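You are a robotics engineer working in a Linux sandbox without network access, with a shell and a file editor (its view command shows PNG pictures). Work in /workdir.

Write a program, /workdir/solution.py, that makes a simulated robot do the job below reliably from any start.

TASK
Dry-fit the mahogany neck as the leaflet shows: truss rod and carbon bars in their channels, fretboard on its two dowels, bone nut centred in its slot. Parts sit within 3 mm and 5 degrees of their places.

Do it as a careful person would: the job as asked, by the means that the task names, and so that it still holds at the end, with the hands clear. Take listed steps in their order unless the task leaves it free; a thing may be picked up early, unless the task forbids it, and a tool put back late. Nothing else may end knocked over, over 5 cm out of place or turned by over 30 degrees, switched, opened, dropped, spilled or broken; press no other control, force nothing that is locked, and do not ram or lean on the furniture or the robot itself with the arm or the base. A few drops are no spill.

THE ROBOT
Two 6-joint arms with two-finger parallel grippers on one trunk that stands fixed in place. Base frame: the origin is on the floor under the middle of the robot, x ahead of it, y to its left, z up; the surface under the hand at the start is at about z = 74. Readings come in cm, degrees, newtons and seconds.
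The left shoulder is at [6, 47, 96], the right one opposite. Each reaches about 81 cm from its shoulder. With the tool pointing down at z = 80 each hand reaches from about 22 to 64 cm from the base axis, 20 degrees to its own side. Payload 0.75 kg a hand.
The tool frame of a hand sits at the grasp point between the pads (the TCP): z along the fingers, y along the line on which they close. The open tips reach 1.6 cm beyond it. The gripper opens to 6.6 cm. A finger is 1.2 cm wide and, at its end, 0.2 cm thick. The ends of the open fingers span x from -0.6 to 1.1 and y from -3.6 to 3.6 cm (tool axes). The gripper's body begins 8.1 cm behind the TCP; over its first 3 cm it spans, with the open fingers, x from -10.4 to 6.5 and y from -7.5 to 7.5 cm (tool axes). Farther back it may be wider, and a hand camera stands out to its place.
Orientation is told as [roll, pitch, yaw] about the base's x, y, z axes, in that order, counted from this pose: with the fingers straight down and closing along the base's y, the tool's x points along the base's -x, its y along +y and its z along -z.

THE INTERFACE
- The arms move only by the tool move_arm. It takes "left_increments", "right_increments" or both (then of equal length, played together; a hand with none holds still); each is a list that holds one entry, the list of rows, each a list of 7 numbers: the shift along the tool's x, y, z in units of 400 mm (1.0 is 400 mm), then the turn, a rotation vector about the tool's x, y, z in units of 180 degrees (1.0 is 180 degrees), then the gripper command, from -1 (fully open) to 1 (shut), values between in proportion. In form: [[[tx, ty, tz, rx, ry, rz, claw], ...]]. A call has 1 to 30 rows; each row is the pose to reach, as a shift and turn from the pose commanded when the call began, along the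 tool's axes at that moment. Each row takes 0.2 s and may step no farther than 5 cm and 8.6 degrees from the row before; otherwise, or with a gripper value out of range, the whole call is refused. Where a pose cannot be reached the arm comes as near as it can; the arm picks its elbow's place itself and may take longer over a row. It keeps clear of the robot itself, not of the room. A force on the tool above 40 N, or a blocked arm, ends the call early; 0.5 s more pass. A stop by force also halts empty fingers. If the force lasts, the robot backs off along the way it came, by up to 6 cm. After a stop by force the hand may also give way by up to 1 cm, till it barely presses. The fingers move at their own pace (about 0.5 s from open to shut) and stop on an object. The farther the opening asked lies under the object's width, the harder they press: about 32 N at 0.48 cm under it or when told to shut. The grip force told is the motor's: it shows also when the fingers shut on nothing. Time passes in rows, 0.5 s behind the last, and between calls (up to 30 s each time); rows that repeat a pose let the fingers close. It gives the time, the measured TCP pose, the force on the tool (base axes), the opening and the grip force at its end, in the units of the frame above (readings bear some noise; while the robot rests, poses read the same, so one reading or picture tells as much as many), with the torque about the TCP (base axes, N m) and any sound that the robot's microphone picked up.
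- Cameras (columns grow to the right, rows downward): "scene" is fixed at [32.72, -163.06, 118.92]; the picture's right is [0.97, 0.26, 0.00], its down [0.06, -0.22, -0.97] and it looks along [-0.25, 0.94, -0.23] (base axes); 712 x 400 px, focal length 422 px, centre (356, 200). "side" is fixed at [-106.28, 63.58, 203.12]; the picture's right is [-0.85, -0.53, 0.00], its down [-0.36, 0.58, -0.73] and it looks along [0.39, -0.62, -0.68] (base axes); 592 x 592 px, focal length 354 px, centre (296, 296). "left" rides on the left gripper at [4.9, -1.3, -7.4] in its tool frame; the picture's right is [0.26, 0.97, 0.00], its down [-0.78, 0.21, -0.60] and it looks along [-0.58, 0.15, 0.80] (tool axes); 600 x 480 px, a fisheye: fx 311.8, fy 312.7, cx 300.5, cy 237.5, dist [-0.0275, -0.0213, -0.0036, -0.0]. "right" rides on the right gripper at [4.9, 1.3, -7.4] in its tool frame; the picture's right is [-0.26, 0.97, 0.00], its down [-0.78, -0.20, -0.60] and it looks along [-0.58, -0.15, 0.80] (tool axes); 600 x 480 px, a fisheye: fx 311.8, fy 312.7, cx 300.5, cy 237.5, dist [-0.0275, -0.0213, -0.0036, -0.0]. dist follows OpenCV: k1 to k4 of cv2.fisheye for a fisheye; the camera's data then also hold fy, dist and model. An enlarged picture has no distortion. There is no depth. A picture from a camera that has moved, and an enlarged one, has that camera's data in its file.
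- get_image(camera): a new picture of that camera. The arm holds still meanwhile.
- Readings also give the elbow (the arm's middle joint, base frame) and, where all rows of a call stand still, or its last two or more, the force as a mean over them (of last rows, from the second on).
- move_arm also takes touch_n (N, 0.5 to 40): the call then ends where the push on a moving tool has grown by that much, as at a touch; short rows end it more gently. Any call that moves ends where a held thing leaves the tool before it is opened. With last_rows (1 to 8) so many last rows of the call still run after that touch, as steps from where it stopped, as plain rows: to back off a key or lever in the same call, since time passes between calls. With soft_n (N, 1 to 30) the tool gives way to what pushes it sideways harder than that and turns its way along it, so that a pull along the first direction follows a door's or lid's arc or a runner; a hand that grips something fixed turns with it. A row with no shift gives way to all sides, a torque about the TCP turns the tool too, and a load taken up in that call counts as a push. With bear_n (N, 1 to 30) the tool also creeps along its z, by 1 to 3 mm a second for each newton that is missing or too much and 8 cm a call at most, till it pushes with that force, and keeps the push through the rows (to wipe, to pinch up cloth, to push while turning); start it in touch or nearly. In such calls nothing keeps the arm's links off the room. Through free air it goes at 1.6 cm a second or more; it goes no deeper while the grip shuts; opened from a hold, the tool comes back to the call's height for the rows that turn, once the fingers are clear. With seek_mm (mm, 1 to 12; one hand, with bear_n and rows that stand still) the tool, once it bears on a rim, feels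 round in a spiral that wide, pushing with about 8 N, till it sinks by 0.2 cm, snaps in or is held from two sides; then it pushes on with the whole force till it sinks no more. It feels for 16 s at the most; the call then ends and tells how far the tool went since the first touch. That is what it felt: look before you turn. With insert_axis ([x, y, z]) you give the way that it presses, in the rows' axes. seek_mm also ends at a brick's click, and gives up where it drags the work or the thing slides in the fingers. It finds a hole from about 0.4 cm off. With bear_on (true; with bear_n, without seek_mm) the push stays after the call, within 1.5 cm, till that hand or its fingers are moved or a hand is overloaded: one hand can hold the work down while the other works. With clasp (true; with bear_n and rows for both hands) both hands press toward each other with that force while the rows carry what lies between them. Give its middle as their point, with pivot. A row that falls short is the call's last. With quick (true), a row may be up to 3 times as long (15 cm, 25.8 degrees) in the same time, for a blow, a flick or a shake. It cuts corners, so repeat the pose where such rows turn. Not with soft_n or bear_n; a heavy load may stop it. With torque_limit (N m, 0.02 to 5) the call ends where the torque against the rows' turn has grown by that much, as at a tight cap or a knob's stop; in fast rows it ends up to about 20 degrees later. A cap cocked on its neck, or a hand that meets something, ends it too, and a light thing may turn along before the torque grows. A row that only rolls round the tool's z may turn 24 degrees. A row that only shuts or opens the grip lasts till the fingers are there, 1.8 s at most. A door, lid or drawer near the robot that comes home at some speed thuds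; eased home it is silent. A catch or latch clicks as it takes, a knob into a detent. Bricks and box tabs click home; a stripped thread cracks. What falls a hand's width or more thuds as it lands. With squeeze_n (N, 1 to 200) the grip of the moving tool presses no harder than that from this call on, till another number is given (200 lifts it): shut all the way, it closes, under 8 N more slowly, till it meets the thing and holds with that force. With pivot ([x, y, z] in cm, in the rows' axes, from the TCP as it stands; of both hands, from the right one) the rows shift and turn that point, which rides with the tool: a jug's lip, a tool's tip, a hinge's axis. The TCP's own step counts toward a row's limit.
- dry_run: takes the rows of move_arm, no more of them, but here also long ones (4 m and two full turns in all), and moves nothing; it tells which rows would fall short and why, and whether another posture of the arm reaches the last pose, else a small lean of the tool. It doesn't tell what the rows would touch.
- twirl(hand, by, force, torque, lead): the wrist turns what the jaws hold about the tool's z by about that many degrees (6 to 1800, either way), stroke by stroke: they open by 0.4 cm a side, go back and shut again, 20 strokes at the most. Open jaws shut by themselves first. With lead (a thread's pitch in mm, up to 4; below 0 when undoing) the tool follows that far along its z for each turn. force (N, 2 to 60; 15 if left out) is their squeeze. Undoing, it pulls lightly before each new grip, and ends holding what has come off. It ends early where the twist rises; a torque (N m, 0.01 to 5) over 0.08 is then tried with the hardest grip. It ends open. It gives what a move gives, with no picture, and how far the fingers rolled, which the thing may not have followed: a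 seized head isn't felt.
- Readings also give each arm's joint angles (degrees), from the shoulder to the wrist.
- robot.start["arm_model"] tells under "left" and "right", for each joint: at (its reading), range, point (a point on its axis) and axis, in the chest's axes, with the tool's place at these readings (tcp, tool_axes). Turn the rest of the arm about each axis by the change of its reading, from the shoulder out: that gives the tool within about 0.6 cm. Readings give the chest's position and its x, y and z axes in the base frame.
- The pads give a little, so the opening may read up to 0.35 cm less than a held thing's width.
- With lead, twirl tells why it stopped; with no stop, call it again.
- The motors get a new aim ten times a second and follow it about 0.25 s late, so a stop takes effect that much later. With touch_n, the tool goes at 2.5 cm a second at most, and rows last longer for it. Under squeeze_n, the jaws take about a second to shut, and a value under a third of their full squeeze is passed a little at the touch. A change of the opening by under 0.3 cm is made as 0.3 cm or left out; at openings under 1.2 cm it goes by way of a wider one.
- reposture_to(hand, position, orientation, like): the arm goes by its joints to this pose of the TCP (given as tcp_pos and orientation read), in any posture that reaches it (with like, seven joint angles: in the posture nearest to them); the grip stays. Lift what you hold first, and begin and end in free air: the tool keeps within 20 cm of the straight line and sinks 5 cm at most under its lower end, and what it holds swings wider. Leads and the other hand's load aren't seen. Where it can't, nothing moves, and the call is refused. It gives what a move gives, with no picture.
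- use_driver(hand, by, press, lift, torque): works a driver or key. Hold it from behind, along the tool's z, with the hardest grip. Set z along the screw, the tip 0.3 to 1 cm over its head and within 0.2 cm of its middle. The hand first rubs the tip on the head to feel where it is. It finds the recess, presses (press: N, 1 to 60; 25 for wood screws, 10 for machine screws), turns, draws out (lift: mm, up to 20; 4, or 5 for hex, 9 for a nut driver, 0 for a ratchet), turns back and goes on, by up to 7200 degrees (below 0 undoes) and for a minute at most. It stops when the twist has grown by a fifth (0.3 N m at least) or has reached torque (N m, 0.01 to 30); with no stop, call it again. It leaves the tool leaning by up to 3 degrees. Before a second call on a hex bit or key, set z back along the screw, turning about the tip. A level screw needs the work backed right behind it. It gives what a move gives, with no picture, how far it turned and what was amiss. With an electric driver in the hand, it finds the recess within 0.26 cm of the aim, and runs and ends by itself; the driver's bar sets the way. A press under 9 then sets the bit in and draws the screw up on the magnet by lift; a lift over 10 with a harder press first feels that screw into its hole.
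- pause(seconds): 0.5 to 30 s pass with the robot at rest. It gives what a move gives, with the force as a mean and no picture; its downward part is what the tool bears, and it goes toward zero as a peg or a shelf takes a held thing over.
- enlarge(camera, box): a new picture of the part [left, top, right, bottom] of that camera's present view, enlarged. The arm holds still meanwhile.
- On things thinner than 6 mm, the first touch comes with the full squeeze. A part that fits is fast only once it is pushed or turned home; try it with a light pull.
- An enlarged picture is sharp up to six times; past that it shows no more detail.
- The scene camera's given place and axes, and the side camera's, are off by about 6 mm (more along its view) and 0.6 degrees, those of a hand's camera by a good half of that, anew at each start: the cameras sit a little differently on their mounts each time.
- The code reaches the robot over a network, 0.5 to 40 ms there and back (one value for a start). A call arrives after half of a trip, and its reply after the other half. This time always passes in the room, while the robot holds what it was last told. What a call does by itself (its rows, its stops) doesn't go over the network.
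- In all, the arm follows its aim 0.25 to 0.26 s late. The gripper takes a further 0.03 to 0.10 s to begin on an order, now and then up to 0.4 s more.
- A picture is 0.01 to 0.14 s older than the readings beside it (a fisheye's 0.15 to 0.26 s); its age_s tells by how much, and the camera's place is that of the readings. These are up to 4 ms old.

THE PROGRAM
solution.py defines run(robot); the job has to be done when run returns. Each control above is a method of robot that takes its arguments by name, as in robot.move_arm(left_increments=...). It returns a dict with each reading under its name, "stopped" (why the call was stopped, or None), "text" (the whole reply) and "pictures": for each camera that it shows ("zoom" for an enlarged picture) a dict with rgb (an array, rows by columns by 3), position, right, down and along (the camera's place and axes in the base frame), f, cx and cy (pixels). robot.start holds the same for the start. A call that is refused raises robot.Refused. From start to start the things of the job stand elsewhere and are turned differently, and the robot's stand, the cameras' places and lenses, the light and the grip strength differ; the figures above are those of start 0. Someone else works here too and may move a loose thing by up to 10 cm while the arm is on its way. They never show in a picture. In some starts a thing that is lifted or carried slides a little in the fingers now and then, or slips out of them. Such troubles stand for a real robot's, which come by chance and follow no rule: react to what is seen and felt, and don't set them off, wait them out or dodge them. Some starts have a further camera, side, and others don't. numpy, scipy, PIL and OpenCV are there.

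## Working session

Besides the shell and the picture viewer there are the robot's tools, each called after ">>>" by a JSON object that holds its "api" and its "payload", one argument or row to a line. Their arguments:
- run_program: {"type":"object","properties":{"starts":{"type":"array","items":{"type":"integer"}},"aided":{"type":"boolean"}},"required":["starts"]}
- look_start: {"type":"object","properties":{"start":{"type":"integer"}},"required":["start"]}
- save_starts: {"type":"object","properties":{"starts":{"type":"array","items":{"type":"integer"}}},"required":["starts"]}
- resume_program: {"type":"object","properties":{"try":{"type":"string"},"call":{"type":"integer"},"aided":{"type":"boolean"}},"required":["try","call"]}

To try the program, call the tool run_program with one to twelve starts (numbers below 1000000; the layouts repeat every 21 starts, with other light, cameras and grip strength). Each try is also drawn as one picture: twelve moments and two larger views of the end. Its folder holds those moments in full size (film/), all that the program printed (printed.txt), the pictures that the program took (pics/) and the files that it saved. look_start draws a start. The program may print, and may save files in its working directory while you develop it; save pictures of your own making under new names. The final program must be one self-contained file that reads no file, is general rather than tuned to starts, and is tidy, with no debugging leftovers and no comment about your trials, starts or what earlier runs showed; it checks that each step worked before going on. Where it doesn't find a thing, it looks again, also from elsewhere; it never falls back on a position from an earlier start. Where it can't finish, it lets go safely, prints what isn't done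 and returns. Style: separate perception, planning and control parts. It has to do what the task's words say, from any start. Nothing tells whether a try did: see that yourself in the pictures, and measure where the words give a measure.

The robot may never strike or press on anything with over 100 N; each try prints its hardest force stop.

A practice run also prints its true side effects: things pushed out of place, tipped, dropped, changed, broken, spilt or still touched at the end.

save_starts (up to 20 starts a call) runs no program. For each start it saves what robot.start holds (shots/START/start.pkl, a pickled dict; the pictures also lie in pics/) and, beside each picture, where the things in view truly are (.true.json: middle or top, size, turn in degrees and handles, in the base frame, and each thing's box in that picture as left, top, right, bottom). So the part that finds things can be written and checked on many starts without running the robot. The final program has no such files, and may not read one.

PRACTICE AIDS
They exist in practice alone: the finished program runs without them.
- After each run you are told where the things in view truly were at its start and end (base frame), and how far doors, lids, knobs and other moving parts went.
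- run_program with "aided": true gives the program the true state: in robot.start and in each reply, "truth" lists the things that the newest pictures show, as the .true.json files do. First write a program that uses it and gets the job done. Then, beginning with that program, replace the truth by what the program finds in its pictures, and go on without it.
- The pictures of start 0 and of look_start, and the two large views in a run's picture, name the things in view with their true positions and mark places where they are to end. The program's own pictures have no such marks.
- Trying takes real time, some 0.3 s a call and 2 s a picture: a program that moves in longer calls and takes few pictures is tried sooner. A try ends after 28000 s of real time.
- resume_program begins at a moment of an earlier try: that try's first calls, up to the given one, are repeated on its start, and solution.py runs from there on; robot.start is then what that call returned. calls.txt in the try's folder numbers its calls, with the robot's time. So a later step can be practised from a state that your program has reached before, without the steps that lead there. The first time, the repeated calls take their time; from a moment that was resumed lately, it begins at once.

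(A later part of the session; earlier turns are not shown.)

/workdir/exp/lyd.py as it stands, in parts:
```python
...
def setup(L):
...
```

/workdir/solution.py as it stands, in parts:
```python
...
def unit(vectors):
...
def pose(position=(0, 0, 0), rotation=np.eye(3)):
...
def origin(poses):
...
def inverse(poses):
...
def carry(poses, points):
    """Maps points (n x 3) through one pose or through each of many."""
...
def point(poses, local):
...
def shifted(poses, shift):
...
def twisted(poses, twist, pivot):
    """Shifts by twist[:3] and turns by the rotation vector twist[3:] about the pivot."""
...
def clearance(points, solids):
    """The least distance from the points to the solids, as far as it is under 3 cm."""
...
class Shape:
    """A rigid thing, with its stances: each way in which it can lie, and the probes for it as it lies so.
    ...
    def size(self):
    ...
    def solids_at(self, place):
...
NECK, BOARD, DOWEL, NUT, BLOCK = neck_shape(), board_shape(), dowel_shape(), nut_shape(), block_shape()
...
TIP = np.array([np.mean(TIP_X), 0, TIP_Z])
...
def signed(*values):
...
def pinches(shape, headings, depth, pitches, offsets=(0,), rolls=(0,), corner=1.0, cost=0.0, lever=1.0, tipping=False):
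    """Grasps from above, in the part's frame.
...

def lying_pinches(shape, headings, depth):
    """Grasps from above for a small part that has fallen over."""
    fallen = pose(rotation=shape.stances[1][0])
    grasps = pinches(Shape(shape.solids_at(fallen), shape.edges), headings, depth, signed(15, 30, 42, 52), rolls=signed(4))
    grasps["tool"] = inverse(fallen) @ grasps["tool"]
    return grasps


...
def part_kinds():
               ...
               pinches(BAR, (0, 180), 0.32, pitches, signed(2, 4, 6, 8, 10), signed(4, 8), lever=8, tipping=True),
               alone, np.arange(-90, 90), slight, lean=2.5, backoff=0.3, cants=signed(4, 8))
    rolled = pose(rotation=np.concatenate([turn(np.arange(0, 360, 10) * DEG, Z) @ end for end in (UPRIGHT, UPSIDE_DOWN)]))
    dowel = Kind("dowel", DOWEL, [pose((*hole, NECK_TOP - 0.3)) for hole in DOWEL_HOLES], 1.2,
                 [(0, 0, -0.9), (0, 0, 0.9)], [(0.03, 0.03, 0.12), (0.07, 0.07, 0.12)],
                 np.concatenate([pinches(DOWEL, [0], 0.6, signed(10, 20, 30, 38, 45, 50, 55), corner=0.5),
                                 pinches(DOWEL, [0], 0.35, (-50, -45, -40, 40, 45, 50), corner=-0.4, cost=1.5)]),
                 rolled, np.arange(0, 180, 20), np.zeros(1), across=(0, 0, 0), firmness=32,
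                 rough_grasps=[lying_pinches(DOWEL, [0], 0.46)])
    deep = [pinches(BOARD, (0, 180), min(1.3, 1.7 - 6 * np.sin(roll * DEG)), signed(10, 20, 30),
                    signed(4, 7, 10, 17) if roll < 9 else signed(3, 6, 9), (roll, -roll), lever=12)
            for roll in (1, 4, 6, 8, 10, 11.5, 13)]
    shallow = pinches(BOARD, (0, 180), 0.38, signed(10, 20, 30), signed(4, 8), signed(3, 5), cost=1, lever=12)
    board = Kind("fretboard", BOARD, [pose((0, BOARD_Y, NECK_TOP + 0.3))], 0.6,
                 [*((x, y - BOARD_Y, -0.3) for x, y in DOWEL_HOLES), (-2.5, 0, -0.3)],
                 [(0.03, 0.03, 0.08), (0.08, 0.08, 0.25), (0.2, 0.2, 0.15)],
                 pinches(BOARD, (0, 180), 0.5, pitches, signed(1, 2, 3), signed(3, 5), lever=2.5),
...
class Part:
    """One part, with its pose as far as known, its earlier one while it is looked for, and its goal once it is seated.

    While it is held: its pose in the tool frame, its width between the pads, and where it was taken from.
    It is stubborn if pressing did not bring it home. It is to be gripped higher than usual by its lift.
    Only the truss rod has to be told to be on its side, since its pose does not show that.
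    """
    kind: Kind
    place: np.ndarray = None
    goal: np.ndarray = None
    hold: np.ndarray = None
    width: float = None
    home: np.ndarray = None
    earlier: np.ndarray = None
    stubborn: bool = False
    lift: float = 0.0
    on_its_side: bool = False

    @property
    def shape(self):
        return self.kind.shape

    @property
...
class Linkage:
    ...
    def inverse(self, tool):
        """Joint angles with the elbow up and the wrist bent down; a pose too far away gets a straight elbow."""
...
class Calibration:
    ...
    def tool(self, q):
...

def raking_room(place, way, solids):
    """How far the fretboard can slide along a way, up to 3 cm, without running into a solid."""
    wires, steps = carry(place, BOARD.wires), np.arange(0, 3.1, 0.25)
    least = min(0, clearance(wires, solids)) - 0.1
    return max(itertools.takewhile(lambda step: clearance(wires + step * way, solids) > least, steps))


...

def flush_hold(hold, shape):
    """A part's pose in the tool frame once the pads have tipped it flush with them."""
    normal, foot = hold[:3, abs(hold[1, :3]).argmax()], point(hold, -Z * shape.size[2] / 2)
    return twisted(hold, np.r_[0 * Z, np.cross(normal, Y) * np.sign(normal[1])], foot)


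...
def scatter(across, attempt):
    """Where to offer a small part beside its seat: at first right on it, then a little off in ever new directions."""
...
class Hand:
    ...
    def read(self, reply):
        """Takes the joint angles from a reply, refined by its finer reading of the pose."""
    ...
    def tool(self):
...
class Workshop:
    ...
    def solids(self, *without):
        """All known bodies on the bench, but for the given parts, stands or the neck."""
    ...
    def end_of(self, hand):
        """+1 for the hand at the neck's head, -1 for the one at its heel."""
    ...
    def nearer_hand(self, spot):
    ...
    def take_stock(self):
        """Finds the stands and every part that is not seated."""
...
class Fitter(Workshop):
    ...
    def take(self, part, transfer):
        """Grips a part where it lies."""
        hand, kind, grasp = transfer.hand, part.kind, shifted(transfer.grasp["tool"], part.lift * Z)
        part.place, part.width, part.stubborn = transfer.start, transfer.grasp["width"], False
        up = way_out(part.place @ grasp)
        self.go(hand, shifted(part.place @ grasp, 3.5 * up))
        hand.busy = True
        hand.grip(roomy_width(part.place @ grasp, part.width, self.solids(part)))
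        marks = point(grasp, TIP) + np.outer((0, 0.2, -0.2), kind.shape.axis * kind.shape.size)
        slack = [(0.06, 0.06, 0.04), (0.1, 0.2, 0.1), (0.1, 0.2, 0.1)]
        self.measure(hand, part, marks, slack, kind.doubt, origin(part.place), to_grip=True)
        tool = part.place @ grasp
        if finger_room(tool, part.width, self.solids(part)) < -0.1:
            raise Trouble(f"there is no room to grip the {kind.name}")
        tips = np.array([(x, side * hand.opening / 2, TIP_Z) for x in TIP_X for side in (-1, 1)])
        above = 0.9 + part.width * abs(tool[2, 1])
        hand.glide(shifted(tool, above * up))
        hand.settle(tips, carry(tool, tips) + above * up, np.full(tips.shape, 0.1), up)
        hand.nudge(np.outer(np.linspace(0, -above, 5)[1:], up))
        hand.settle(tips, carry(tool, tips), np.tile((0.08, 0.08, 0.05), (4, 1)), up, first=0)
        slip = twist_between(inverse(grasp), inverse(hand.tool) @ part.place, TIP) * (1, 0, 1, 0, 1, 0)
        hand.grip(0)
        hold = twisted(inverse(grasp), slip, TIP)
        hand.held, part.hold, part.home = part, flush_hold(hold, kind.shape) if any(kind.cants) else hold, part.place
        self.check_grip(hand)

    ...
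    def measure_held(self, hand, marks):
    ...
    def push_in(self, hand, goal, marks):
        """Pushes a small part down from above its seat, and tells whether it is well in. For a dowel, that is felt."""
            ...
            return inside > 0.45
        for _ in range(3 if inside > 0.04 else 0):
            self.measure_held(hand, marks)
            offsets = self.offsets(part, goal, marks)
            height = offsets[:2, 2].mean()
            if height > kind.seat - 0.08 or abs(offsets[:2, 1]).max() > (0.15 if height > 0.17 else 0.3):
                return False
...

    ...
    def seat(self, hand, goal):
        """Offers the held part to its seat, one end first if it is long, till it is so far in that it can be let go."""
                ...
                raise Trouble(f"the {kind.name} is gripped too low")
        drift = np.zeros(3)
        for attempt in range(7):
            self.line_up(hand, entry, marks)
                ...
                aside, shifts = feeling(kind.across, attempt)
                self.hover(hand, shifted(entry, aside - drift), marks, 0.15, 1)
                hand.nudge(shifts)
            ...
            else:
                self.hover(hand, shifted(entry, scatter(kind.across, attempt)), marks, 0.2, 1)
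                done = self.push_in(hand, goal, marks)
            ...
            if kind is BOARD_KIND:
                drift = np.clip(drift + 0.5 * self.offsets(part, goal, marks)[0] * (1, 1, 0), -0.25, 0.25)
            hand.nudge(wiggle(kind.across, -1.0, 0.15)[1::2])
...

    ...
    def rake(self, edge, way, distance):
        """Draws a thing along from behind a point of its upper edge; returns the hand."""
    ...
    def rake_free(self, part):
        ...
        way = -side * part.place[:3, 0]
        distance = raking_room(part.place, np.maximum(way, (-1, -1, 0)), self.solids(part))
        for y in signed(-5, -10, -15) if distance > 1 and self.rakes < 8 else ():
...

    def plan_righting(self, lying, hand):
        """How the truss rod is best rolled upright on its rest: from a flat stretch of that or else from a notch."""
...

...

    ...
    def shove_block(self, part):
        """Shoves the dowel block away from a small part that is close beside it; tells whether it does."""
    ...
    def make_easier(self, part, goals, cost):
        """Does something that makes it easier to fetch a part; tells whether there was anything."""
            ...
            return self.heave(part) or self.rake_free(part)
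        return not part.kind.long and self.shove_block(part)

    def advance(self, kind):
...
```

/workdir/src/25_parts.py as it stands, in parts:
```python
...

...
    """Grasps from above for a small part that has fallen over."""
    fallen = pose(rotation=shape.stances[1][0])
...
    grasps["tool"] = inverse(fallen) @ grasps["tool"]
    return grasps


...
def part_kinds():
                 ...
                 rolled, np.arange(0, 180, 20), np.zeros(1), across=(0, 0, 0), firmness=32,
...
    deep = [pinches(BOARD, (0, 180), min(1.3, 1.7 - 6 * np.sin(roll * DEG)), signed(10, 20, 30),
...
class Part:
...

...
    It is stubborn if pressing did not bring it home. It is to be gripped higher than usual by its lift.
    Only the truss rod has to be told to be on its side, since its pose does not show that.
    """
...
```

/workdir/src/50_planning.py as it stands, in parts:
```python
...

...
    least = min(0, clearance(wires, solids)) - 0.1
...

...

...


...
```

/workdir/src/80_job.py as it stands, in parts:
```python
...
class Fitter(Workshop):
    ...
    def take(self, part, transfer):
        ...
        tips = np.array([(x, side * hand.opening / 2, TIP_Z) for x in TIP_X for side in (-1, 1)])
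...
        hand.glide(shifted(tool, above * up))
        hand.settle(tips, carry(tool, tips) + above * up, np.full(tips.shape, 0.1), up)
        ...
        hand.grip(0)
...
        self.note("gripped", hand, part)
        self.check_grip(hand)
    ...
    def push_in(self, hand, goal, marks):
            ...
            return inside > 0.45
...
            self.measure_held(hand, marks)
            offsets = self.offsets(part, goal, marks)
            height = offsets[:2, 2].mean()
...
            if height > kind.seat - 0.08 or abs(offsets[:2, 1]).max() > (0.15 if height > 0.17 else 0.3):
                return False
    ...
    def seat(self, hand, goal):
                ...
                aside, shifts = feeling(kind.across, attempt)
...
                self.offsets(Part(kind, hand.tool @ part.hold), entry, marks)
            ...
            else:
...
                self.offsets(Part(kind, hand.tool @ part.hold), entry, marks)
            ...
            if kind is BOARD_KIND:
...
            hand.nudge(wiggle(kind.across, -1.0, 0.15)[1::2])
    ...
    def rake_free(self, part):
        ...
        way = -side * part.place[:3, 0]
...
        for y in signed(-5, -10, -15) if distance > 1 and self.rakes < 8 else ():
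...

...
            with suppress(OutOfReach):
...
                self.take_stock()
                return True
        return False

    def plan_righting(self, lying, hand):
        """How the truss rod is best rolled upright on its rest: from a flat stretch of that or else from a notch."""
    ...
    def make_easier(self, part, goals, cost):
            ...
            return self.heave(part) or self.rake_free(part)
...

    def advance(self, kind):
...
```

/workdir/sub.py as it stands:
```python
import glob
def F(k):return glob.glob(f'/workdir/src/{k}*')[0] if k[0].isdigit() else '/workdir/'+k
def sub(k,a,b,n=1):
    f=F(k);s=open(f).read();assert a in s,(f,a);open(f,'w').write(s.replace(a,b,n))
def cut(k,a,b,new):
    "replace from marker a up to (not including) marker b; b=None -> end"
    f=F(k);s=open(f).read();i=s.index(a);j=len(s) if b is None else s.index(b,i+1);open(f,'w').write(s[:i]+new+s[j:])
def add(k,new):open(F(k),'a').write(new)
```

```bash
cd /workdir; cmp solution.py final_050.py.txt && echo "solution.py = 050 build"; cp -r src src_bak_050; cat > /tmp/e4.py <<'EOF'
from sub import *
# rough grasps for a fallen dowel
sub('25','''def lying_pinches(shape, headings, depth):
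    """Grasps from above for a small part that has fallen over."""
    fallen = pose(rotation=shape.stances[1][0])
    grasps = pinches(Shape(shape.solids_at(fallen), shape.edges), headings, depth, signed(15, 30, 42, 52), rolls=signed(4))
''','''def lying_pinches(shape, headings, depth, cost=0.0):
    """Grasps from above for a small part that has fallen over."""
    fallen = pose(rotation=shape.stances[1][0])
    lying = Shape(shape.solids_at(fallen), shape.edges)
    grasps = pinches(lying, headings, depth, signed(15, 30, 42, 52), rolls=signed(4), cost=cost)
''')
sub('25','''rough_grasps=[lying_pinches(DOWEL, [0], 0.46)])''','''rough_grasps=[lying_pinches(DOWEL, headings, 0.46, cost) for headings, cost in (([0], 0), ([90], 4), ([-35, 35], 6))])''')
sub('25','''    While it is held: its pose in the tool frame, its width between the pads, and where it was taken from.
''','''    While it is held: its pose in the tool frame, its width between the pads, where it was taken from, and how far
    it has been seen to drift on its way into its seat.
''')
sub('25','''    home: np.ndarray = None
''','''    home: np.ndarray = None
    drift: np.ndarray = None
''')
sub('50','''def flush_hold(hold, shape):
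    """A part's pose in the tool frame once the pads have tipped it flush with them."""
    normal, foot = hold[:3, abs(hold[1, :3]).argmax()], point(hold, -Z * shape.size[2] / 2)
    return twisted(hold, np.r_[0 * Z, np.cross(normal, Y) * np.sign(normal[1])], foot)
''','''def flush_hold(hold, kind):
    """A part's pose in the tool frame once the pads have turned it flush with them."""
    if kind is DOWEL_KIND and abs(hold[1, 2]) < 0.8:
        return twisted(hold, np.r_[0 * Z, np.cross(hold[:3, 2], unit(hold[:3, 2] * (1, 0, 1)))], origin(hold))
    normal, foot = hold[:3, abs(hold[1, :3]).argmax()], point(hold, -Z * kind.shape.size[2] / 2)
    return twisted(hold, np.r_[0 * Z, np.cross(normal, Y) * np.sign(normal[1])], foot) if any(kind.cants) else hold
''')
sub('80','''        hold = twisted(inverse(grasp), slip, TIP)
        hand.held, part.hold, part.home = part, flush_hold(hold, kind.shape) if any(kind.cants) else hold, part.place
''','''        hand.held, part.hold = part, flush_hold(twisted(inverse(grasp), slip, TIP), kind)
        part.home, part.drift = part.place, np.zeros(3)
''')
sub('80','''        above = 0.9 + part.width * abs(tool[2, 1])
''','''        narrow = kind is DOWEL_KIND and hand.opening < part.width + 1.8
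        above = 0.9 + part.width * abs(tool[2, 1]) + 0.5 * narrow
''')
# nut drift
sub('80','''        for _ in range(3 if inside > 0.04 else 0):
            self.measure_held(hand, marks)
            offsets = self.offsets(part, goal, marks)
            height = offsets[:2, 2].mean()
''','''        for slides in range(3 if inside > 0.04 else 0):
            self.measure_held(hand, marks)
            offsets = self.offsets(part, goal, marks)
            height = offsets[:2, 2].mean()
            if not slides:
                drift = part.drift + offsets[:2].mean(axis=0) * (0.85, 0.4 * (height > 0.17), 0)
                part.drift = np.clip(drift, (-0.5, -0.1, 0), (0.5, 0.1, 0))
''')
sub('80','''        drift = np.zeros(3)
        for attempt in range(7):''','''        for attempt in range(7):''')
sub('80','shifted(entry, aside - drift)','shifted(entry, aside - part.drift)')
sub('80','shifted(entry, scatter(kind.across, attempt))','shifted(entry, scatter(kind.across, attempt) - part.drift)')
sub('80','drift = np.clip(drift + 0.5 * self','part.drift = np.clip(part.drift + 0.5 * self')
# rake a small part
sub('80','''    def plan_righting(self''','''    def rake_along(self, part):
        """Pushes a small part that cannot be gripped along the jig toward the nearer hand; tells whether it can."""
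        way, corners = Y * self.end_of(self.nearer_hand(origin(part.place))), carry(part.place, part.shape.corners)
        edge = origin(part.place) - way * np.ptp(corners[:, 1]) / 2
        edge[2] = corners[:, 2].min() + 0.62
        if raking_room(part.shape, part.place, way, self.solids(part)) > 2:
            with suppress(OutOfReach):
                self.rake(edge, way, 3.0)
                self.take_stock()
                return True
        return False

    def plan_righting(self''')
sub('80','raking_room(part.place, np.maximum','raking_room(BOARD, part.place, np.maximum')
sub('50','''def raking_room(place, way, solids):
    """How far the fretboard can slide along a way, up to 3 cm, without running into a solid."""
    wires, steps = carry(place, BOARD.wires)''','''def raking_room(shape, place, way, solids):
    """How far a shape can slide along a way, up to 3 cm, without running into a solid."""
    wires, steps = carry(place, shape.wires)''')
sub('80','''        return not part.kind.long and self.shove_block(part)
''','''        return not part.kind.long and (self.shove_block(part) or np.isinf(cost) and self.rake_along(part))
''')
EOF
PYTHONPATH=. python3 /tmp/e4.py && grep -n flush_hold src/*.py
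cat > exp/lyd2.py <<'EOF'
exec(open('/workdir/exp/lyd.py').read().split("if __name__")[0])
L=int(sys.argv[1]);F,d=setup(L)
class Done(Exception):pass
def pick(part,t):raise Done('E' if t.grasp['cost']>4 and t.grasp['width']>1.5 else 'O' if t.grasp['cost']>=6 else 'n')
def stroke(hand,tool,way,dist,solids):raise Done('R')
F.pick=pick;F.stroke=stroke
for y in(-29,-10,4,12,20):
    for x,z in((4,1.19),(6.2,.3),(7.4,.3),(9,.3)):
        row='';t0=time.time()
        for yaw in range(0,180,30):
            d.place=lying(x,y,yaw,z)
            if clearance(carry(d.place,DOWEL.wires),F.solids(d))<-.05:row+=' ';continue
            try:row+='.' if not F.make_easier(d,DOWEL_KIND.goals[1:],np.inf) else '?'
            except Done as e:row+=str(e)
        print(x,y,row,'%.0fs'%(time.time()-t0),flush=True)
EOF
export OPENBLAS_NUM_THREADS=1; (timeout 500 python3 exp/lyd2.py 8 > /tmp/n1.txt 2>&1 &  timeout 500 python3 exp/lyd2.py 2 > /tmp/n2.txt 2>&1; wait); paste /tmp/n1.txt /tmp/n2.txt | tr -d "',"
```

```text
solution.py = 050 build
src/50_planning.py:369:def flush_hold(hold, kind):
src/80_job.py:35:        hand.held, part.hold = part, flush_hold(twisted(inverse(grasp), slip, TIP), kind)
4 -29 nR...R 413s	4 -29 n..... 334s
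```

>>> {"api": "save_starts", "payload": {
  "starts": [404,407]
}}

```text
shots/404: start.pkl, pics/000_scene.true.json, pics/000_right.true.json, pics/000_left.true.json, pics/000_side.true.json
shots/407: start.pkl, pics/000_scene.true.json, pics/000_right.true.json, pics/000_left.true.json, pics/000_side.true.json
```

```bash
cd /workdir && ls && cmp solution.py final_050.py.txt && echo same && wc -l solution.py src/* && diff -r src src_bak_050
```

```text
__pycache__
att.py
brief.sh
build.py
c.sh
d.sh
det.py
detall.sh
dev.py
devlib.py
exp
final_050.py.txt
hooks.py
log.sh
mock.py
mockall.sh
mont.py
pics
plot.py
refit.py
runs
shots
show.py
slips.py
solution.py
src
src_bak_025
src_bak_031
src_bak_034
src_bak_035
src_bak_036
src_bak_037
src_bak_038
src_bak_039
src_bak_042
src_bak_043
src_bak_043b
src_bak_044
src_bak_045
src_bak_047
src_bak_049
src_bak_050
start0
sub.py
v
same
  2733 solution.py
    26 src/00_head.py
   184 src/10_geometry.py
   270 src/20_models.py
   218 src/25_parts.py
   401 src/30_perception.py
   126 src/40_calibration.py
   422 src/50_planning.py
   188 src/60_control.py
   351 src/70_workshop.py
   579 src/80_job.py
  5498 total
diff -r src/25_parts.py src_bak_050/25_parts.py
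35c35
< def lying_pinches(shape, headings, depth, cost=0.0):
---
> def lying_pinches(shape, headings, depth):
38,39c38
<     lying = Shape(shape.solids_at(fallen), shape.edges)
<     grasps = pinches(lying, headings, depth, signed(15, 30, 42, 52), rolls=signed(4), cost=cost)
---
>     grasps = pinches(Shape(shape.solids_at(fallen), shape.edges), headings, depth, signed(15, 30, 42, 52), rolls=signed(4))
127c126
<                  rough_grasps=[lying_pinches(DOWEL, headings, 0.46, cost) for headings, cost in (([0], 0), ([90], 4), ([-35, 35], 6))])
---
>                  rough_grasps=[lying_pinches(DOWEL, [0], 0.46)])
164,165c163
<     While it is held: its pose in the tool frame, its width between the pads, where it was taken from, and how far
<     it has been seen to drift on its way into its seat.
---
>     While it is held: its pose in the tool frame, its width between the pads, and where it was taken from.
175d172
<     drift: np.ndarray = None
diff -r src/50_planning.py src_bak_050/50_planning.py
302,304c302,304
< def raking_room(shape, place, way, solids):
<     """How far a shape can slide along a way, up to 3 cm, without running into a solid."""
<     wires, steps = carry(place, shape.wires), np.arange(0, 3.1, 0.25)
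---
> def raking_room(place, way, solids):
>     """How far the fretboard can slide along a way, up to 3 cm, without running into a solid."""
>     wires, steps = carry(place, BOARD.wires), np.arange(0, 3.1, 0.25)
369,374c369,372
< def flush_hold(hold, kind):
<     """A part's pose in the tool frame once the pads have turned it flush with them."""
<     if kind is DOWEL_KIND and abs(hold[1, 2]) < 0.8:
<         return twisted(hold, np.r_[0 * Z, np.cross(hold[:3, 2], unit(hold[:3, 2] * (1, 0, 1)))], origin(hold))
<     normal, foot = hold[:3, abs(hold[1, :3]).argmax()], point(hold, -Z * kind.shape.size[2] / 2)
<     return twisted(hold, np.r_[0 * Z, np.cross(normal, Y) * np.sign(normal[1])], foot) if any(kind.cants) else hold
---
> def flush_hold(hold, shape):
>     """A part's pose in the tool frame once the pads have tipped it flush with them."""
>     normal, foot = hold[:3, abs(hold[1, :3]).argmax()], point(hold, -Z * shape.size[2] / 2)
>     return twisted(hold, np.r_[0 * Z, np.cross(normal, Y) * np.sign(normal[1])], foot)
diff -r src/80_job.py src_bak_050/80_job.py
27,28c27
<         narrow = kind is DOWEL_KIND and hand.opening < part.width + 1.8
<         above = 0.9 + part.width * abs(tool[2, 1]) + 0.5 * narrow
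---
>         above = 0.9 + part.width * abs(tool[2, 1])
35,36c34,35
<         hand.held, part.hold = part, flush_hold(twisted(inverse(grasp), slip, TIP), kind)
<         part.home, part.drift = part.place, np.zeros(3)
---
>         hold = twisted(inverse(grasp), slip, TIP)
>         hand.held, part.hold, part.home = part, flush_hold(hold, kind.shape) if any(kind.cants) else hold, part.place
149c148
<         for slides in range(3 if inside > 0.04 else 0):
---
>         for _ in range(3 if inside > 0.04 else 0):
153,155d151
<             if not slides:
<                 drift = part.drift + offsets[:2].mean(axis=0) * (0.85, 0.4 * (height > 0.17), 0)
<                 part.drift = np.clip(drift, (-0.5, -0.1, 0), (0.5, 0.1, 0))
192a189
>         drift = np.zeros(3)
197c194
<                 self.hover(hand, shifted(entry, aside - part.drift), marks, 0.15, 1)
---
>                 self.hover(hand, shifted(entry, aside - drift), marks, 0.15, 1)
202c199
<                 self.hover(hand, shifted(entry, scatter(kind.across, attempt) - part.drift), marks, 0.2, 1)
---
>                 self.hover(hand, shifted(entry, scatter(kind.across, attempt)), marks, 0.2, 1)
208c205
<                 part.drift = np.clip(part.drift + 0.5 * self.offsets(part, goal, marks)[0] * (1, 1, 0), -0.25, 0.25)
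---
>                 drift = np.clip(drift + 0.5 * self.offsets(part, goal, marks)[0] * (1, 1, 0), -0.25, 0.25)
306c303
<         distance = raking_room(BOARD, part.place, np.maximum(way, (-1, -1, 0)), self.solids(part))
---
>         distance = raking_room(part.place, np.maximum(way, (-1, -1, 0)), self.solids(part))
315,326d311
<     def rake_along(self, part):
<         """Pushes a small part that cannot be gripped along the jig toward the nearer hand; tells whether it can."""
<         way, corners = Y * self.end_of(self.nearer_hand(origin(part.place))), carry(part.place, part.shape.corners)
<         edge = origin(part.place) - way * np.ptp(corners[:, 1]) / 2
<         edge[2] = corners[:, 2].min() + 0.62
<         if raking_room(part.shape, part.place, way, self.solids(part)) > 2:
<             with suppress(OutOfReach):
<                 self.rake(edge, way, 3.0)
<                 self.take_stock()
<                 return True
<         return False
< 
494c479
<         return not part.kind.long and (self.shove_block(part) or np.isinf(cost) and self.rake_along(part))
---
>         return not part.kind.long and self.shove_block(part)
```

```bash
cd /workdir; cat build.py; cat mockall.sh
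```

```text
import sys,glob,re,ast
# build.py            -> final solution.py
# build.py dev [exp]  -> with dev hooks (and an experiment's run())
s='\n\n'.join(open(f).read().rstrip('\n')+'\n' for f in sorted(glob.glob('/workdir/src/*.py')))
if len(sys.argv)>1:
    s+='\n\n'+open('/workdir/devlib.py').read()+'\n'+open('/workdir/hooks.py').read()
    for f in sys.argv[2:]:s+='\n'+open(f).read()
else:
    s=re.sub(r'^ *self\.note\(.*\n','',s,flags=re.M)
    s,n=re.subn(r'    def note\(self, \*what\):\n        pass\n\n','',s);assert n==2
    s,n=re.subn(r'^ *self\.offsets\(Part\(kind, hand\.tool @ part\.hold\), entry, marks\)\n','',s,flags=re.M);assert n==2
    a='        offsets = carry(part.place, marks) - carry(goal, marks)\n        return offsets\n';assert s.count(a)==1
    s=s.replace(a,'        return carry(part.place, marks) - carry(goal, marks)\n')
    assert 'note' not in s;ast.parse(s)
open('/workdir/solution.py','w').write(s)
#!/bin/bash
# mockall.sh layouts...
export OPENBLAS_NUM_THREADS=1;mkdir -p /tmp/m
echo $@ | tr ' ' '\n' | xargs -P2 -I{} sh -c 'timeout 250 python3 mock.py {} quiet > /tmp/m/{}.txt 2>&1'
for i in $@; do echo "L$i $(tail -n1 /tmp/m/$i.txt | sed 's/.*seated//; s/, //g' | cut -c1-100) $(grep -E 'room 0.[0-3]|Setb|RAKE|PULL' /tmp/m/$i.txt | sed -E 's/^\[[^]]*\] //' | tr '\n' ';' | cut -c1-90) $(grep -E "plan ${P:-nut}" /tmp/m/$i.txt | sed -E 's/^.*plan [a-z]+ //; s/ tip .* z / /; s/ q .*//; s/([[ (-])0\./\1./g' | tr '\n' ';')"; done | cut -c1-200
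```

```bash
cd /workdir && cat src/80_job.py | sed -n 1,340p
```

```text
# ======================================================================================================
# The job: takes each part to its seat, and checks every step
# ======================================================================================================
class Fitter(Workshop):
    """Fits the parts in the leaflet's order. It keeps count of what it moves to get at them, so that nothing strays far."""
    PATIENCE = 12

    def __init__(self, robot):
        super().__init__(robot)
        self.rakes, self.shoves, self.pulled = 0, 0, 0.0

    def take(self, part, transfer):
        """Grips a part where it lies."""
        hand, kind, grasp = transfer.hand, part.kind, shifted(transfer.grasp["tool"], part.lift * Z)
        part.place, part.width, part.stubborn = transfer.start, transfer.grasp["width"], False
        up = way_out(part.place @ grasp)
        self.go(hand, shifted(part.place @ grasp, 3.5 * up))
        hand.busy = True
        hand.grip(roomy_width(part.place @ grasp, part.width, self.solids(part)))
        marks = point(grasp, TIP) + np.outer((0, 0.2, -0.2), kind.shape.axis * kind.shape.size)
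        slack = [(0.06, 0.06, 0.04), (0.1, 0.2, 0.1), (0.1, 0.2, 0.1)]
        self.measure(hand, part, marks, slack, kind.doubt, origin(part.place), to_grip=True)
        tool = part.place @ grasp
        if finger_room(tool, part.width, self.solids(part)) < -0.1:
            raise Trouble(f"there is no room to grip the {kind.name}")
        tips = np.array([(x, side * hand.opening / 2, TIP_Z) for x in TIP_X for side in (-1, 1)])
        narrow = kind is DOWEL_KIND and hand.opening < part.width + 1.8
        above = 0.9 + part.width * abs(tool[2, 1]) + 0.5 * narrow
        hand.glide(shifted(tool, above * up))
        hand.settle(tips, carry(tool, tips) + above * up, np.full(tips.shape, 0.1), up)
        hand.nudge(np.outer(np.linspace(0, -above, 5)[1:], up))
        hand.settle(tips, carry(tool, tips), np.tile((0.08, 0.08, 0.05), (4, 1)), up, first=0)
        slip = twist_between(inverse(grasp), inverse(hand.tool) @ part.place, TIP) * (1, 0, 1, 0, 1, 0)
        hand.grip(0)
        hand.held, part.hold = part, flush_hold(twisted(inverse(grasp), slip, TIP), kind)
        part.home, part.drift = part.place, np.zeros(3)
        self.note("gripped", hand, part)
        self.check_grip(hand)

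    def pick(self, part, transfer):
        """Takes a part and lifts it clear."""
        self.take(part, transfer)
        transfer.hand.rise(2.5 + part.overhang, way_out(transfer.hand.tool))
        self.check_grip(transfer.hand)

    def check_grip(self, hand):
        """Makes sure that the hand has its part. One that has twisted over between the pads is put down on the spot."""
        part = hand.held
        if not part or hand.opening < max(0.6 * part.width - 0.1, part.width - 1):
            if part and hand.opening > 0.2:
                hand.push(12, 8)
                self.release(hand)
            hand.held = None
            raise Trouble(f"the {hand.side} hand has lost its part")

    def measure_held(self, hand, marks):
        self.check_grip(hand)
        part, turned = hand.held, np.kron(np.eye(2), hand.tool[:3, :3])
        part.place = hand.tool @ part.hold
        doubt = turned @ np.diag(part.kind.looseness ** 2) @ turned.T
        self.measure(hand, part, marks, part.kind.slack, doubt, point(hand.tool, TIP))

    def release(self, hand):
        part, hand.held = hand.held, None
        part.place = hand.tool @ part.hold
        hand.grip(open_width(part.width))
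        hand.rise(3.5, way_out(hand.tool))

    def marks(self, hand, kind, goal):
        """A kind's marks; of a long one, the first is at the end that the other hand sees best."""
        marks = np.array(kind.marks, float)
        if kind.long and point(goal, marks[0])[1] * self.end_of(hand) > point(goal, marks[1])[1] * self.end_of(hand):
            marks[:2] = marks[1::-1]
        return marks

    def offsets(self, part, goal, marks):
        offsets = carry(part.place, marks) - carry(goal, marks)
        self.note("offsets", part, offsets)
        return offsets

    def hover(self, hand, place, marks, height, scale):
        """Settles the held part so far above a place."""
        part = hand.held
        hand.settle(carry(part.hold, marks), carry(place, marks) + height * Z, scale * np.array(part.kind.slack))

    def line_up(self, hand, place, marks):
        """Brings the held part close above a place, till the pictures agree that it is there."""
        part = hand.held
        height = 0.35 if part.kind.long else 0.7
        for _ in range(3):
            hand.glide(shifted(place, (height + 0.35) * Z) @ inverse(part.hold))
            self.hover(hand, place, marks, height, 3)
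            expected = part.hold
            self.measure_held(hand, marks)
            if norm(carry(part.hold, marks) - carry(expected, marks)).max() < (0.45 if part.kind.long else 0.25):
                return

    def set_down(self, hand, place):
        """Lays the held part on a free place."""
        part = hand.held
        marks = self.marks(hand, part.kind, place)
        place = canted(hand, place, point(place, marks[0]))
        self.go(hand, shifted(place, (2 + part.overhang) * Z) @ inverse(part.hold))
        with suppress(Trouble):
            self.measure_held(hand, marks)
        self.check_grip(hand)
        hand.glide(shifted(place, 0.9 * Z) @ inverse(part.hold))
        self.hover(hand, place, marks, 0.5, 3)
        hand.nudge(np.outer(np.arange(1, 8) * 0.1, -Z))
        self.release(hand)

    def room_to_sink(self, hand, goal):
        """How far the held part can go down to its goal before the fingers touch something."""
        part = hand.held
        grip = point(inverse(part.hold), TIP)
        drop = max(0, point(part.place, grip)[2] - point(goal, grip)[2])
        return drop - min(drop, release_height(shifted(hand.tool, -drop * Z), part.width, self.solids(part), drop))

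    def rock_in(self, hand, goal, marks, onward):
        """Rocks a rod or bar down if it has found its groove; tells whether it will drop into place when it is let go."""
        part, kind = hand.held, hand.held.kind
        self.measure_held(hand, marks)
        offsets = self.offsets(part, goal, marks)
        for _ in range(2 if offsets[0, 2] < kind.seat - 0.15 and abs(offsets[0] @ kind.across) < 0.25 else 0):
            slide = onward * (0.22 - offsets[0] @ onward)
            depth = self.room_to_sink(hand, goal) + 0.25
            hand.nudge(np.vstack([np.linspace(0, slide, 5)[1:], slide + wiggle(kind.across, depth)]))
            self.measure_held(hand, marks)
            offsets = self.offsets(part, goal, marks)
            if np.all(offsets[:, 2] < (0.65 * kind.seat, kind.seat + 0.75)) and abs(offsets[:, :2]).max() < 0.25:
                return True
        return False

    def push_in(self, hand, goal, marks):
        """Pushes a small part down from above its seat, and tells whether it is well in. For a dowel, that is felt."""
        part, kind = hand.held, hand.held.kind
        if kind.backoff:
            hand.slide(kind.backoff * kind.onward)
        part.place = hand.tool @ part.hold
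        foot = point(part.place, (0, 0, marks[0, 2]))
        above = origin(part.place)[2] - origin(goal)[2] - kind.seat
        depth = self.room_to_sink(hand, goal)
        if kind is NUT_KIND:
            depth = max(depth, above + 0.12) + 0.1
        inside = hand.sink(foot, depth, kind.across, 0.3, kind.firmness, above + 0.2) - above
        self.note("inside", round(inside, 2))
        if kind is DOWEL_KIND:
            return inside > 0.45
        for slides in range(3 if inside > 0.04 else 0):
            self.measure_held(hand, marks)
            offsets = self.offsets(part, goal, marks)
            height = offsets[:2, 2].mean()
            if not slides:
                drift = part.drift + offsets[:2].mean(axis=0) * (0.85, 0.4 * (height > 0.17), 0)
                part.drift = np.clip(drift, (-0.5, -0.1, 0), (0.5, 0.1, 0))
            if height > kind.seat - 0.08 or abs(offsets[:2, 1]).max() > (0.15 if height > 0.17 else 0.3):
                return False
            if abs(offsets[0, 0]) < 0.12:
                return True
            hand.slide(-offsets[0, 0] * X)
        return False

    def thread_on(self, hand, goal, marks):
        """Steers the fretboard down once one of its holes is on a dowel; tells whether both have got there."""
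        part, kind = hand.held, hand.held.kind
        for last in (False, False, False, True):
            self.measure_held(hand, marks)
            offsets = self.offsets(part, goal, marks)[:2]
            threaded = (offsets[:, 2] < kind.seat - 0.15) & (norm(offsets[:, :2]) < 0.25)
            if threaded.all() and (last or offsets[:, 2].max() < kind.seat / 2):
                return True
            if last or not threaded.any():
                return False
            slide = -X * offsets[~threaded, 0].sum() / 2
            depth = self.room_to_sink(hand, goal) + 0.1
            hand.nudge(np.vstack([np.linspace(0, slide, 3)[1:], slide + wiggle(kind.across, depth)]))

    def seat(self, hand, goal):
        """Offers the held part to its seat, one end first if it is long, till it is so far in that it can be let go."""
        part = hand.held
        kind, marks = part.kind, self.marks(hand, part.kind, goal)
        onward = unit(point(goal, marks[0]) - point(goal, marks[1])) if kind.onward is None else kind.onward
        self.go(hand, shifted(entry_pose(hand, goal, marks, onward), 1.5 * Z) @ inverse(part.hold))
        self.measure_held(hand, marks)
        entry = entry_pose(hand, goal, marks, onward)
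        if not kind.long:
            lowest = shifted(entry, kind.backoff * onward - kind.seat * Z) @ inverse(part.hold)
            room = kind.seat - release_height(lowest, part.width, self.solids(part), 1)
            self.note("room", round(room, 2))
            if room < 0.02:
                part.lift = min(0.2, part.lift + 0.1)
                raise Trouble(f"the {kind.name} is gripped too low")
        for attempt in range(7):
            self.line_up(hand, entry, marks)
            if kind.long:
                aside, shifts = feeling(kind.across, attempt)
                self.hover(hand, shifted(entry, aside - part.drift), marks, 0.15, 1)
                self.offsets(Part(kind, hand.tool @ part.hold), entry, marks)
                hand.nudge(shifts)
                done = self.thread_on(hand, goal, marks) if kind is BOARD_KIND else self.rock_in(hand, goal, marks, onward)
            else:
                self.hover(hand, shifted(entry, scatter(kind.across, attempt) - part.drift), marks, 0.2, 1)
                self.offsets(Part(kind, hand.tool @ part.hold), entry, marks)
                done = self.push_in(hand, goal, marks)
            if done:
                return self.release(hand)
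            if kind is BOARD_KIND:
                part.drift = np.clip(part.drift + 0.5 * self.offsets(part, goal, marks)[0] * (1, 1, 0), -0.25, 0.25)
            hand.nudge(wiggle(kind.across, -1.0, 0.15)[1::2])
            hand.rise(kind.seat)
        for dowel in (other for other in self.parts if kind is BOARD_KIND and other.kind is DOWEL_KIND):
            dowel.goal = None
        raise Trouble(f"the {kind.name} does not go in")

    def poise(self, hand, tool, opening):
        """Brings a hand's fingertips exactly to a tool pose."""
        self.go(hand, shifted(tool, 3.2 * Z))
        hand.grip(opening)
        self.look(hand)
        tips = np.array([(x, 0, TIP_Z) for x in TIP_X])
        hand.glide(shifted(tool, 0.8 * Z))
        hand.settle(tips, carry(tool, tips), np.tile((0.06, 0.06, 0.12), (2, 1)))

    def stroke(self, hand, tool, way, distance, solids):
        """Sets shut fingertips down at a tool pose, and draws them up to the solids and on by a distance; returns the hand."""
        self.poise(hand, tool, 0)
        hand.glide(shifted(tool, (free_travel(tool, 0, way, solids) + distance) * way), 0.4, free=False)
        hand.glide(shifted(hand.tool, 0.4 * (Z - way)), free=False)
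        hand.rise(3.5)
        hand.grip(FULL_OPENING)
        return hand

    def rake(self, edge, way, distance):
        """Draws a thing along from behind a point of its upper edge; returns the hand."""
        tools = fingertip_poses([edge - gap * way - 0.45 * Z for gap in (0.7, 1.0, 1.3)], range(0, 360, 15))
        small = [solid.grown(0.2) for part in self.parts if not part.kind.long and part.place is not None
                 for solid in part.shape.solids_at(part.place)]
        hand, tool = plan_touch(self.hands, tools, 0, self.solids() + small, 0.12, (distance + 0.5) * way)
        return self.stroke(hand, tool, way, distance, self.solids())

    def rake_board(self, board, swing, distance):
        """Swings the fretboard on its rest by its far edge; returns the hand, or None if none can reach."""
        for y in np.sign(board[:3, 1] @ swing.along) * np.array([10, 16, 22]):
            edge = point(board, (-board_half_width(y) * np.sign(board[:3, 0] @ swing.way), y, 0.3))
            with suppress(OutOfReach):
                return self.rake(edge, swing.way, distance * (BOARD_SPAN + abs(y)) / (2 * BOARD_SPAN))
        return None

    def pull(self, swing, distance):
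        """Takes the fretboard's rest by the end of a cross bar, and swings it; returns the hand."""
        hand, tool = swing.plan_pull(self.hands, self.solids(), distance)
        self.poise(hand, tool, swing.OPENING)
        inward = min(1.0, free_travel(tool, swing.OPENING, -swing.way, self.solids()))
        hand.glide(shifted(tool, -inward * swing.way), 0.3, free=False)
        hand.grip(0)
        hand.glide(swing(hand.tool, distance), 0.4, free=False)
        hand.grip(swing.OPENING)
        hand.rise(4, -hand.tool[:3, 2])
        return hand

    def draw_nearer(self, part):
        """Swings one end of the fretboard toward the robot, on its rest or with it, if that helps; tells whether it does."""
        rest, hand, start = self.stands.get(BOARD_REST), self.nearer_hand(origin(part.place)), part.place
        if rest is None or not lies_on_rest(start) or abs(point(inverse(rest), origin(start))[0]) > 4.5:
            return False
        solids = self.solids(part, BOARD_REST)
        swing, distance, pulled = plan_swing(self.hands, hand, rest, start, solids, self.rakes, self.pulled)
        if distance < 0.5:
            return False
        hand = self.pull(swing, distance) if pulled else self.rake_board(start, swing, distance)
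        if not hand:
            return False
        self.rakes, self.pulled = self.rakes + (not pulled), self.pulled + pulled
        self.stands[BOARD_REST] = swing(rest, pulled)
        part.place, *others = (swing(start, share * distance) for share in (1, 0.8, 0.6, 0.4, 0.2, 0))
        doubt = spread(0.5, (0.15, 0.15, 1.5))
        self.measure(hand, part, np.array(part.kind.marks), part.kind.slack, doubt, origin(part.place), others)
        if pulled:
            rest = part.place @ inverse(start) @ rest
            self.stands[BOARD_REST] = pose(origin(rest) * (1, 1, 0), levelled(rest))
        return True

    def heave(self, part):
        """Lifts the fretboard by its heel and swings it about its other end onto the neck; tells whether it can."""
        if part.place[1, 1] < 0.8 or not 9.5 < abs(point(part.place, Y * BOARD_LENGTH / 2)[0]) < 19:
            return False
        solids = [solid.grown(0.15) for solid in self.solids(part)]
        transfer = plan_transfer(self.hands, BOARD_BY_ITS_HEEL, part.place, heaving_poses(part.place)[-1], solids, 0)
        self.note("plan", part, transfer)
        hand = transfer.hand
        if not hand:
            return False
        self.take(part, transfer)
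        for place in heaving_poses(part.place):
            hand.glide(place @ inverse(part.hold), 0.8, point(hand.tool @ part.hold, Y * BOARD_LENGTH / 2), free=False)
            self.check_grip(hand)
        self.release(hand)
        hand.busy = False
        self.take_stock()
        return True

    def rake_free(self, part):
        """Draws the fretboard toward the robot from a place where it cannot be gripped; tells whether it can."""
        side = np.sign(part.place[0, 0])
        way = -side * part.place[:3, 0]
        distance = raking_room(BOARD, part.place, np.maximum(way, (-1, -1, 0)), self.solids(part))
        for y in signed(-5, -10, -15) if distance > 1 and self.rakes < 8 else ():
            with suppress(OutOfReach):
                self.rake(point(part.place, (side * board_half_width(y), y, 0.3)), unit(way * (1, 1, 0)), distance)
                self.rakes += 1
                self.take_stock()
                return True
        return False

    def rake_along(self, part):
        """Pushes a small part that cannot be gripped along the jig toward the nearer hand; tells whether it can."""
        way, corners = Y * self.end_of(self.nearer_hand(origin(part.place))), carry(part.place, part.shape.corners)
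        edge = origin(part.place) - way * np.ptp(corners[:, 1]) / 2
        edge[2] = corners[:, 2].min() + 0.62
        if raking_room(part.shape, part.place, way, self.solids(part)) > 2:
            with suppress(OutOfReach):
                self.rake(edge, way, 3.0)
                self.take_stock()
                return True
        return False

    def plan_righting(self, lying, hand):
        """How the truss rod is best rolled upright on its rest: from a flat stretch of that or else from a notch."""
        def can_lay(place):
            return easiest_pose(hand, place, solids) is not None if hand else self.plan(lying, lying.place, place, 0).hand

        solids = self.solids()
        for aside in (2.75, 4.2) if ROD_REST in self.stands else ():
            transfers = (plan_transfer(self.hands, ROD_BY_ITS_CORNERS, start, goal, solids, 0)
                         for start, goal in righting_moves(self.stands[ROD_REST], aside)
                         if is_free(LYING_ROD, start, solids, 0) and is_free(LYING_ROD, goal, solids, 0) and can_lay(start))
            transfer = min(transfers, key=lambda transfer: transfer.cost, default=Transfer())
            if transfer.hand:
                return transfer
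        raise OutOfReach("the truss rod cannot be turned upright")
```

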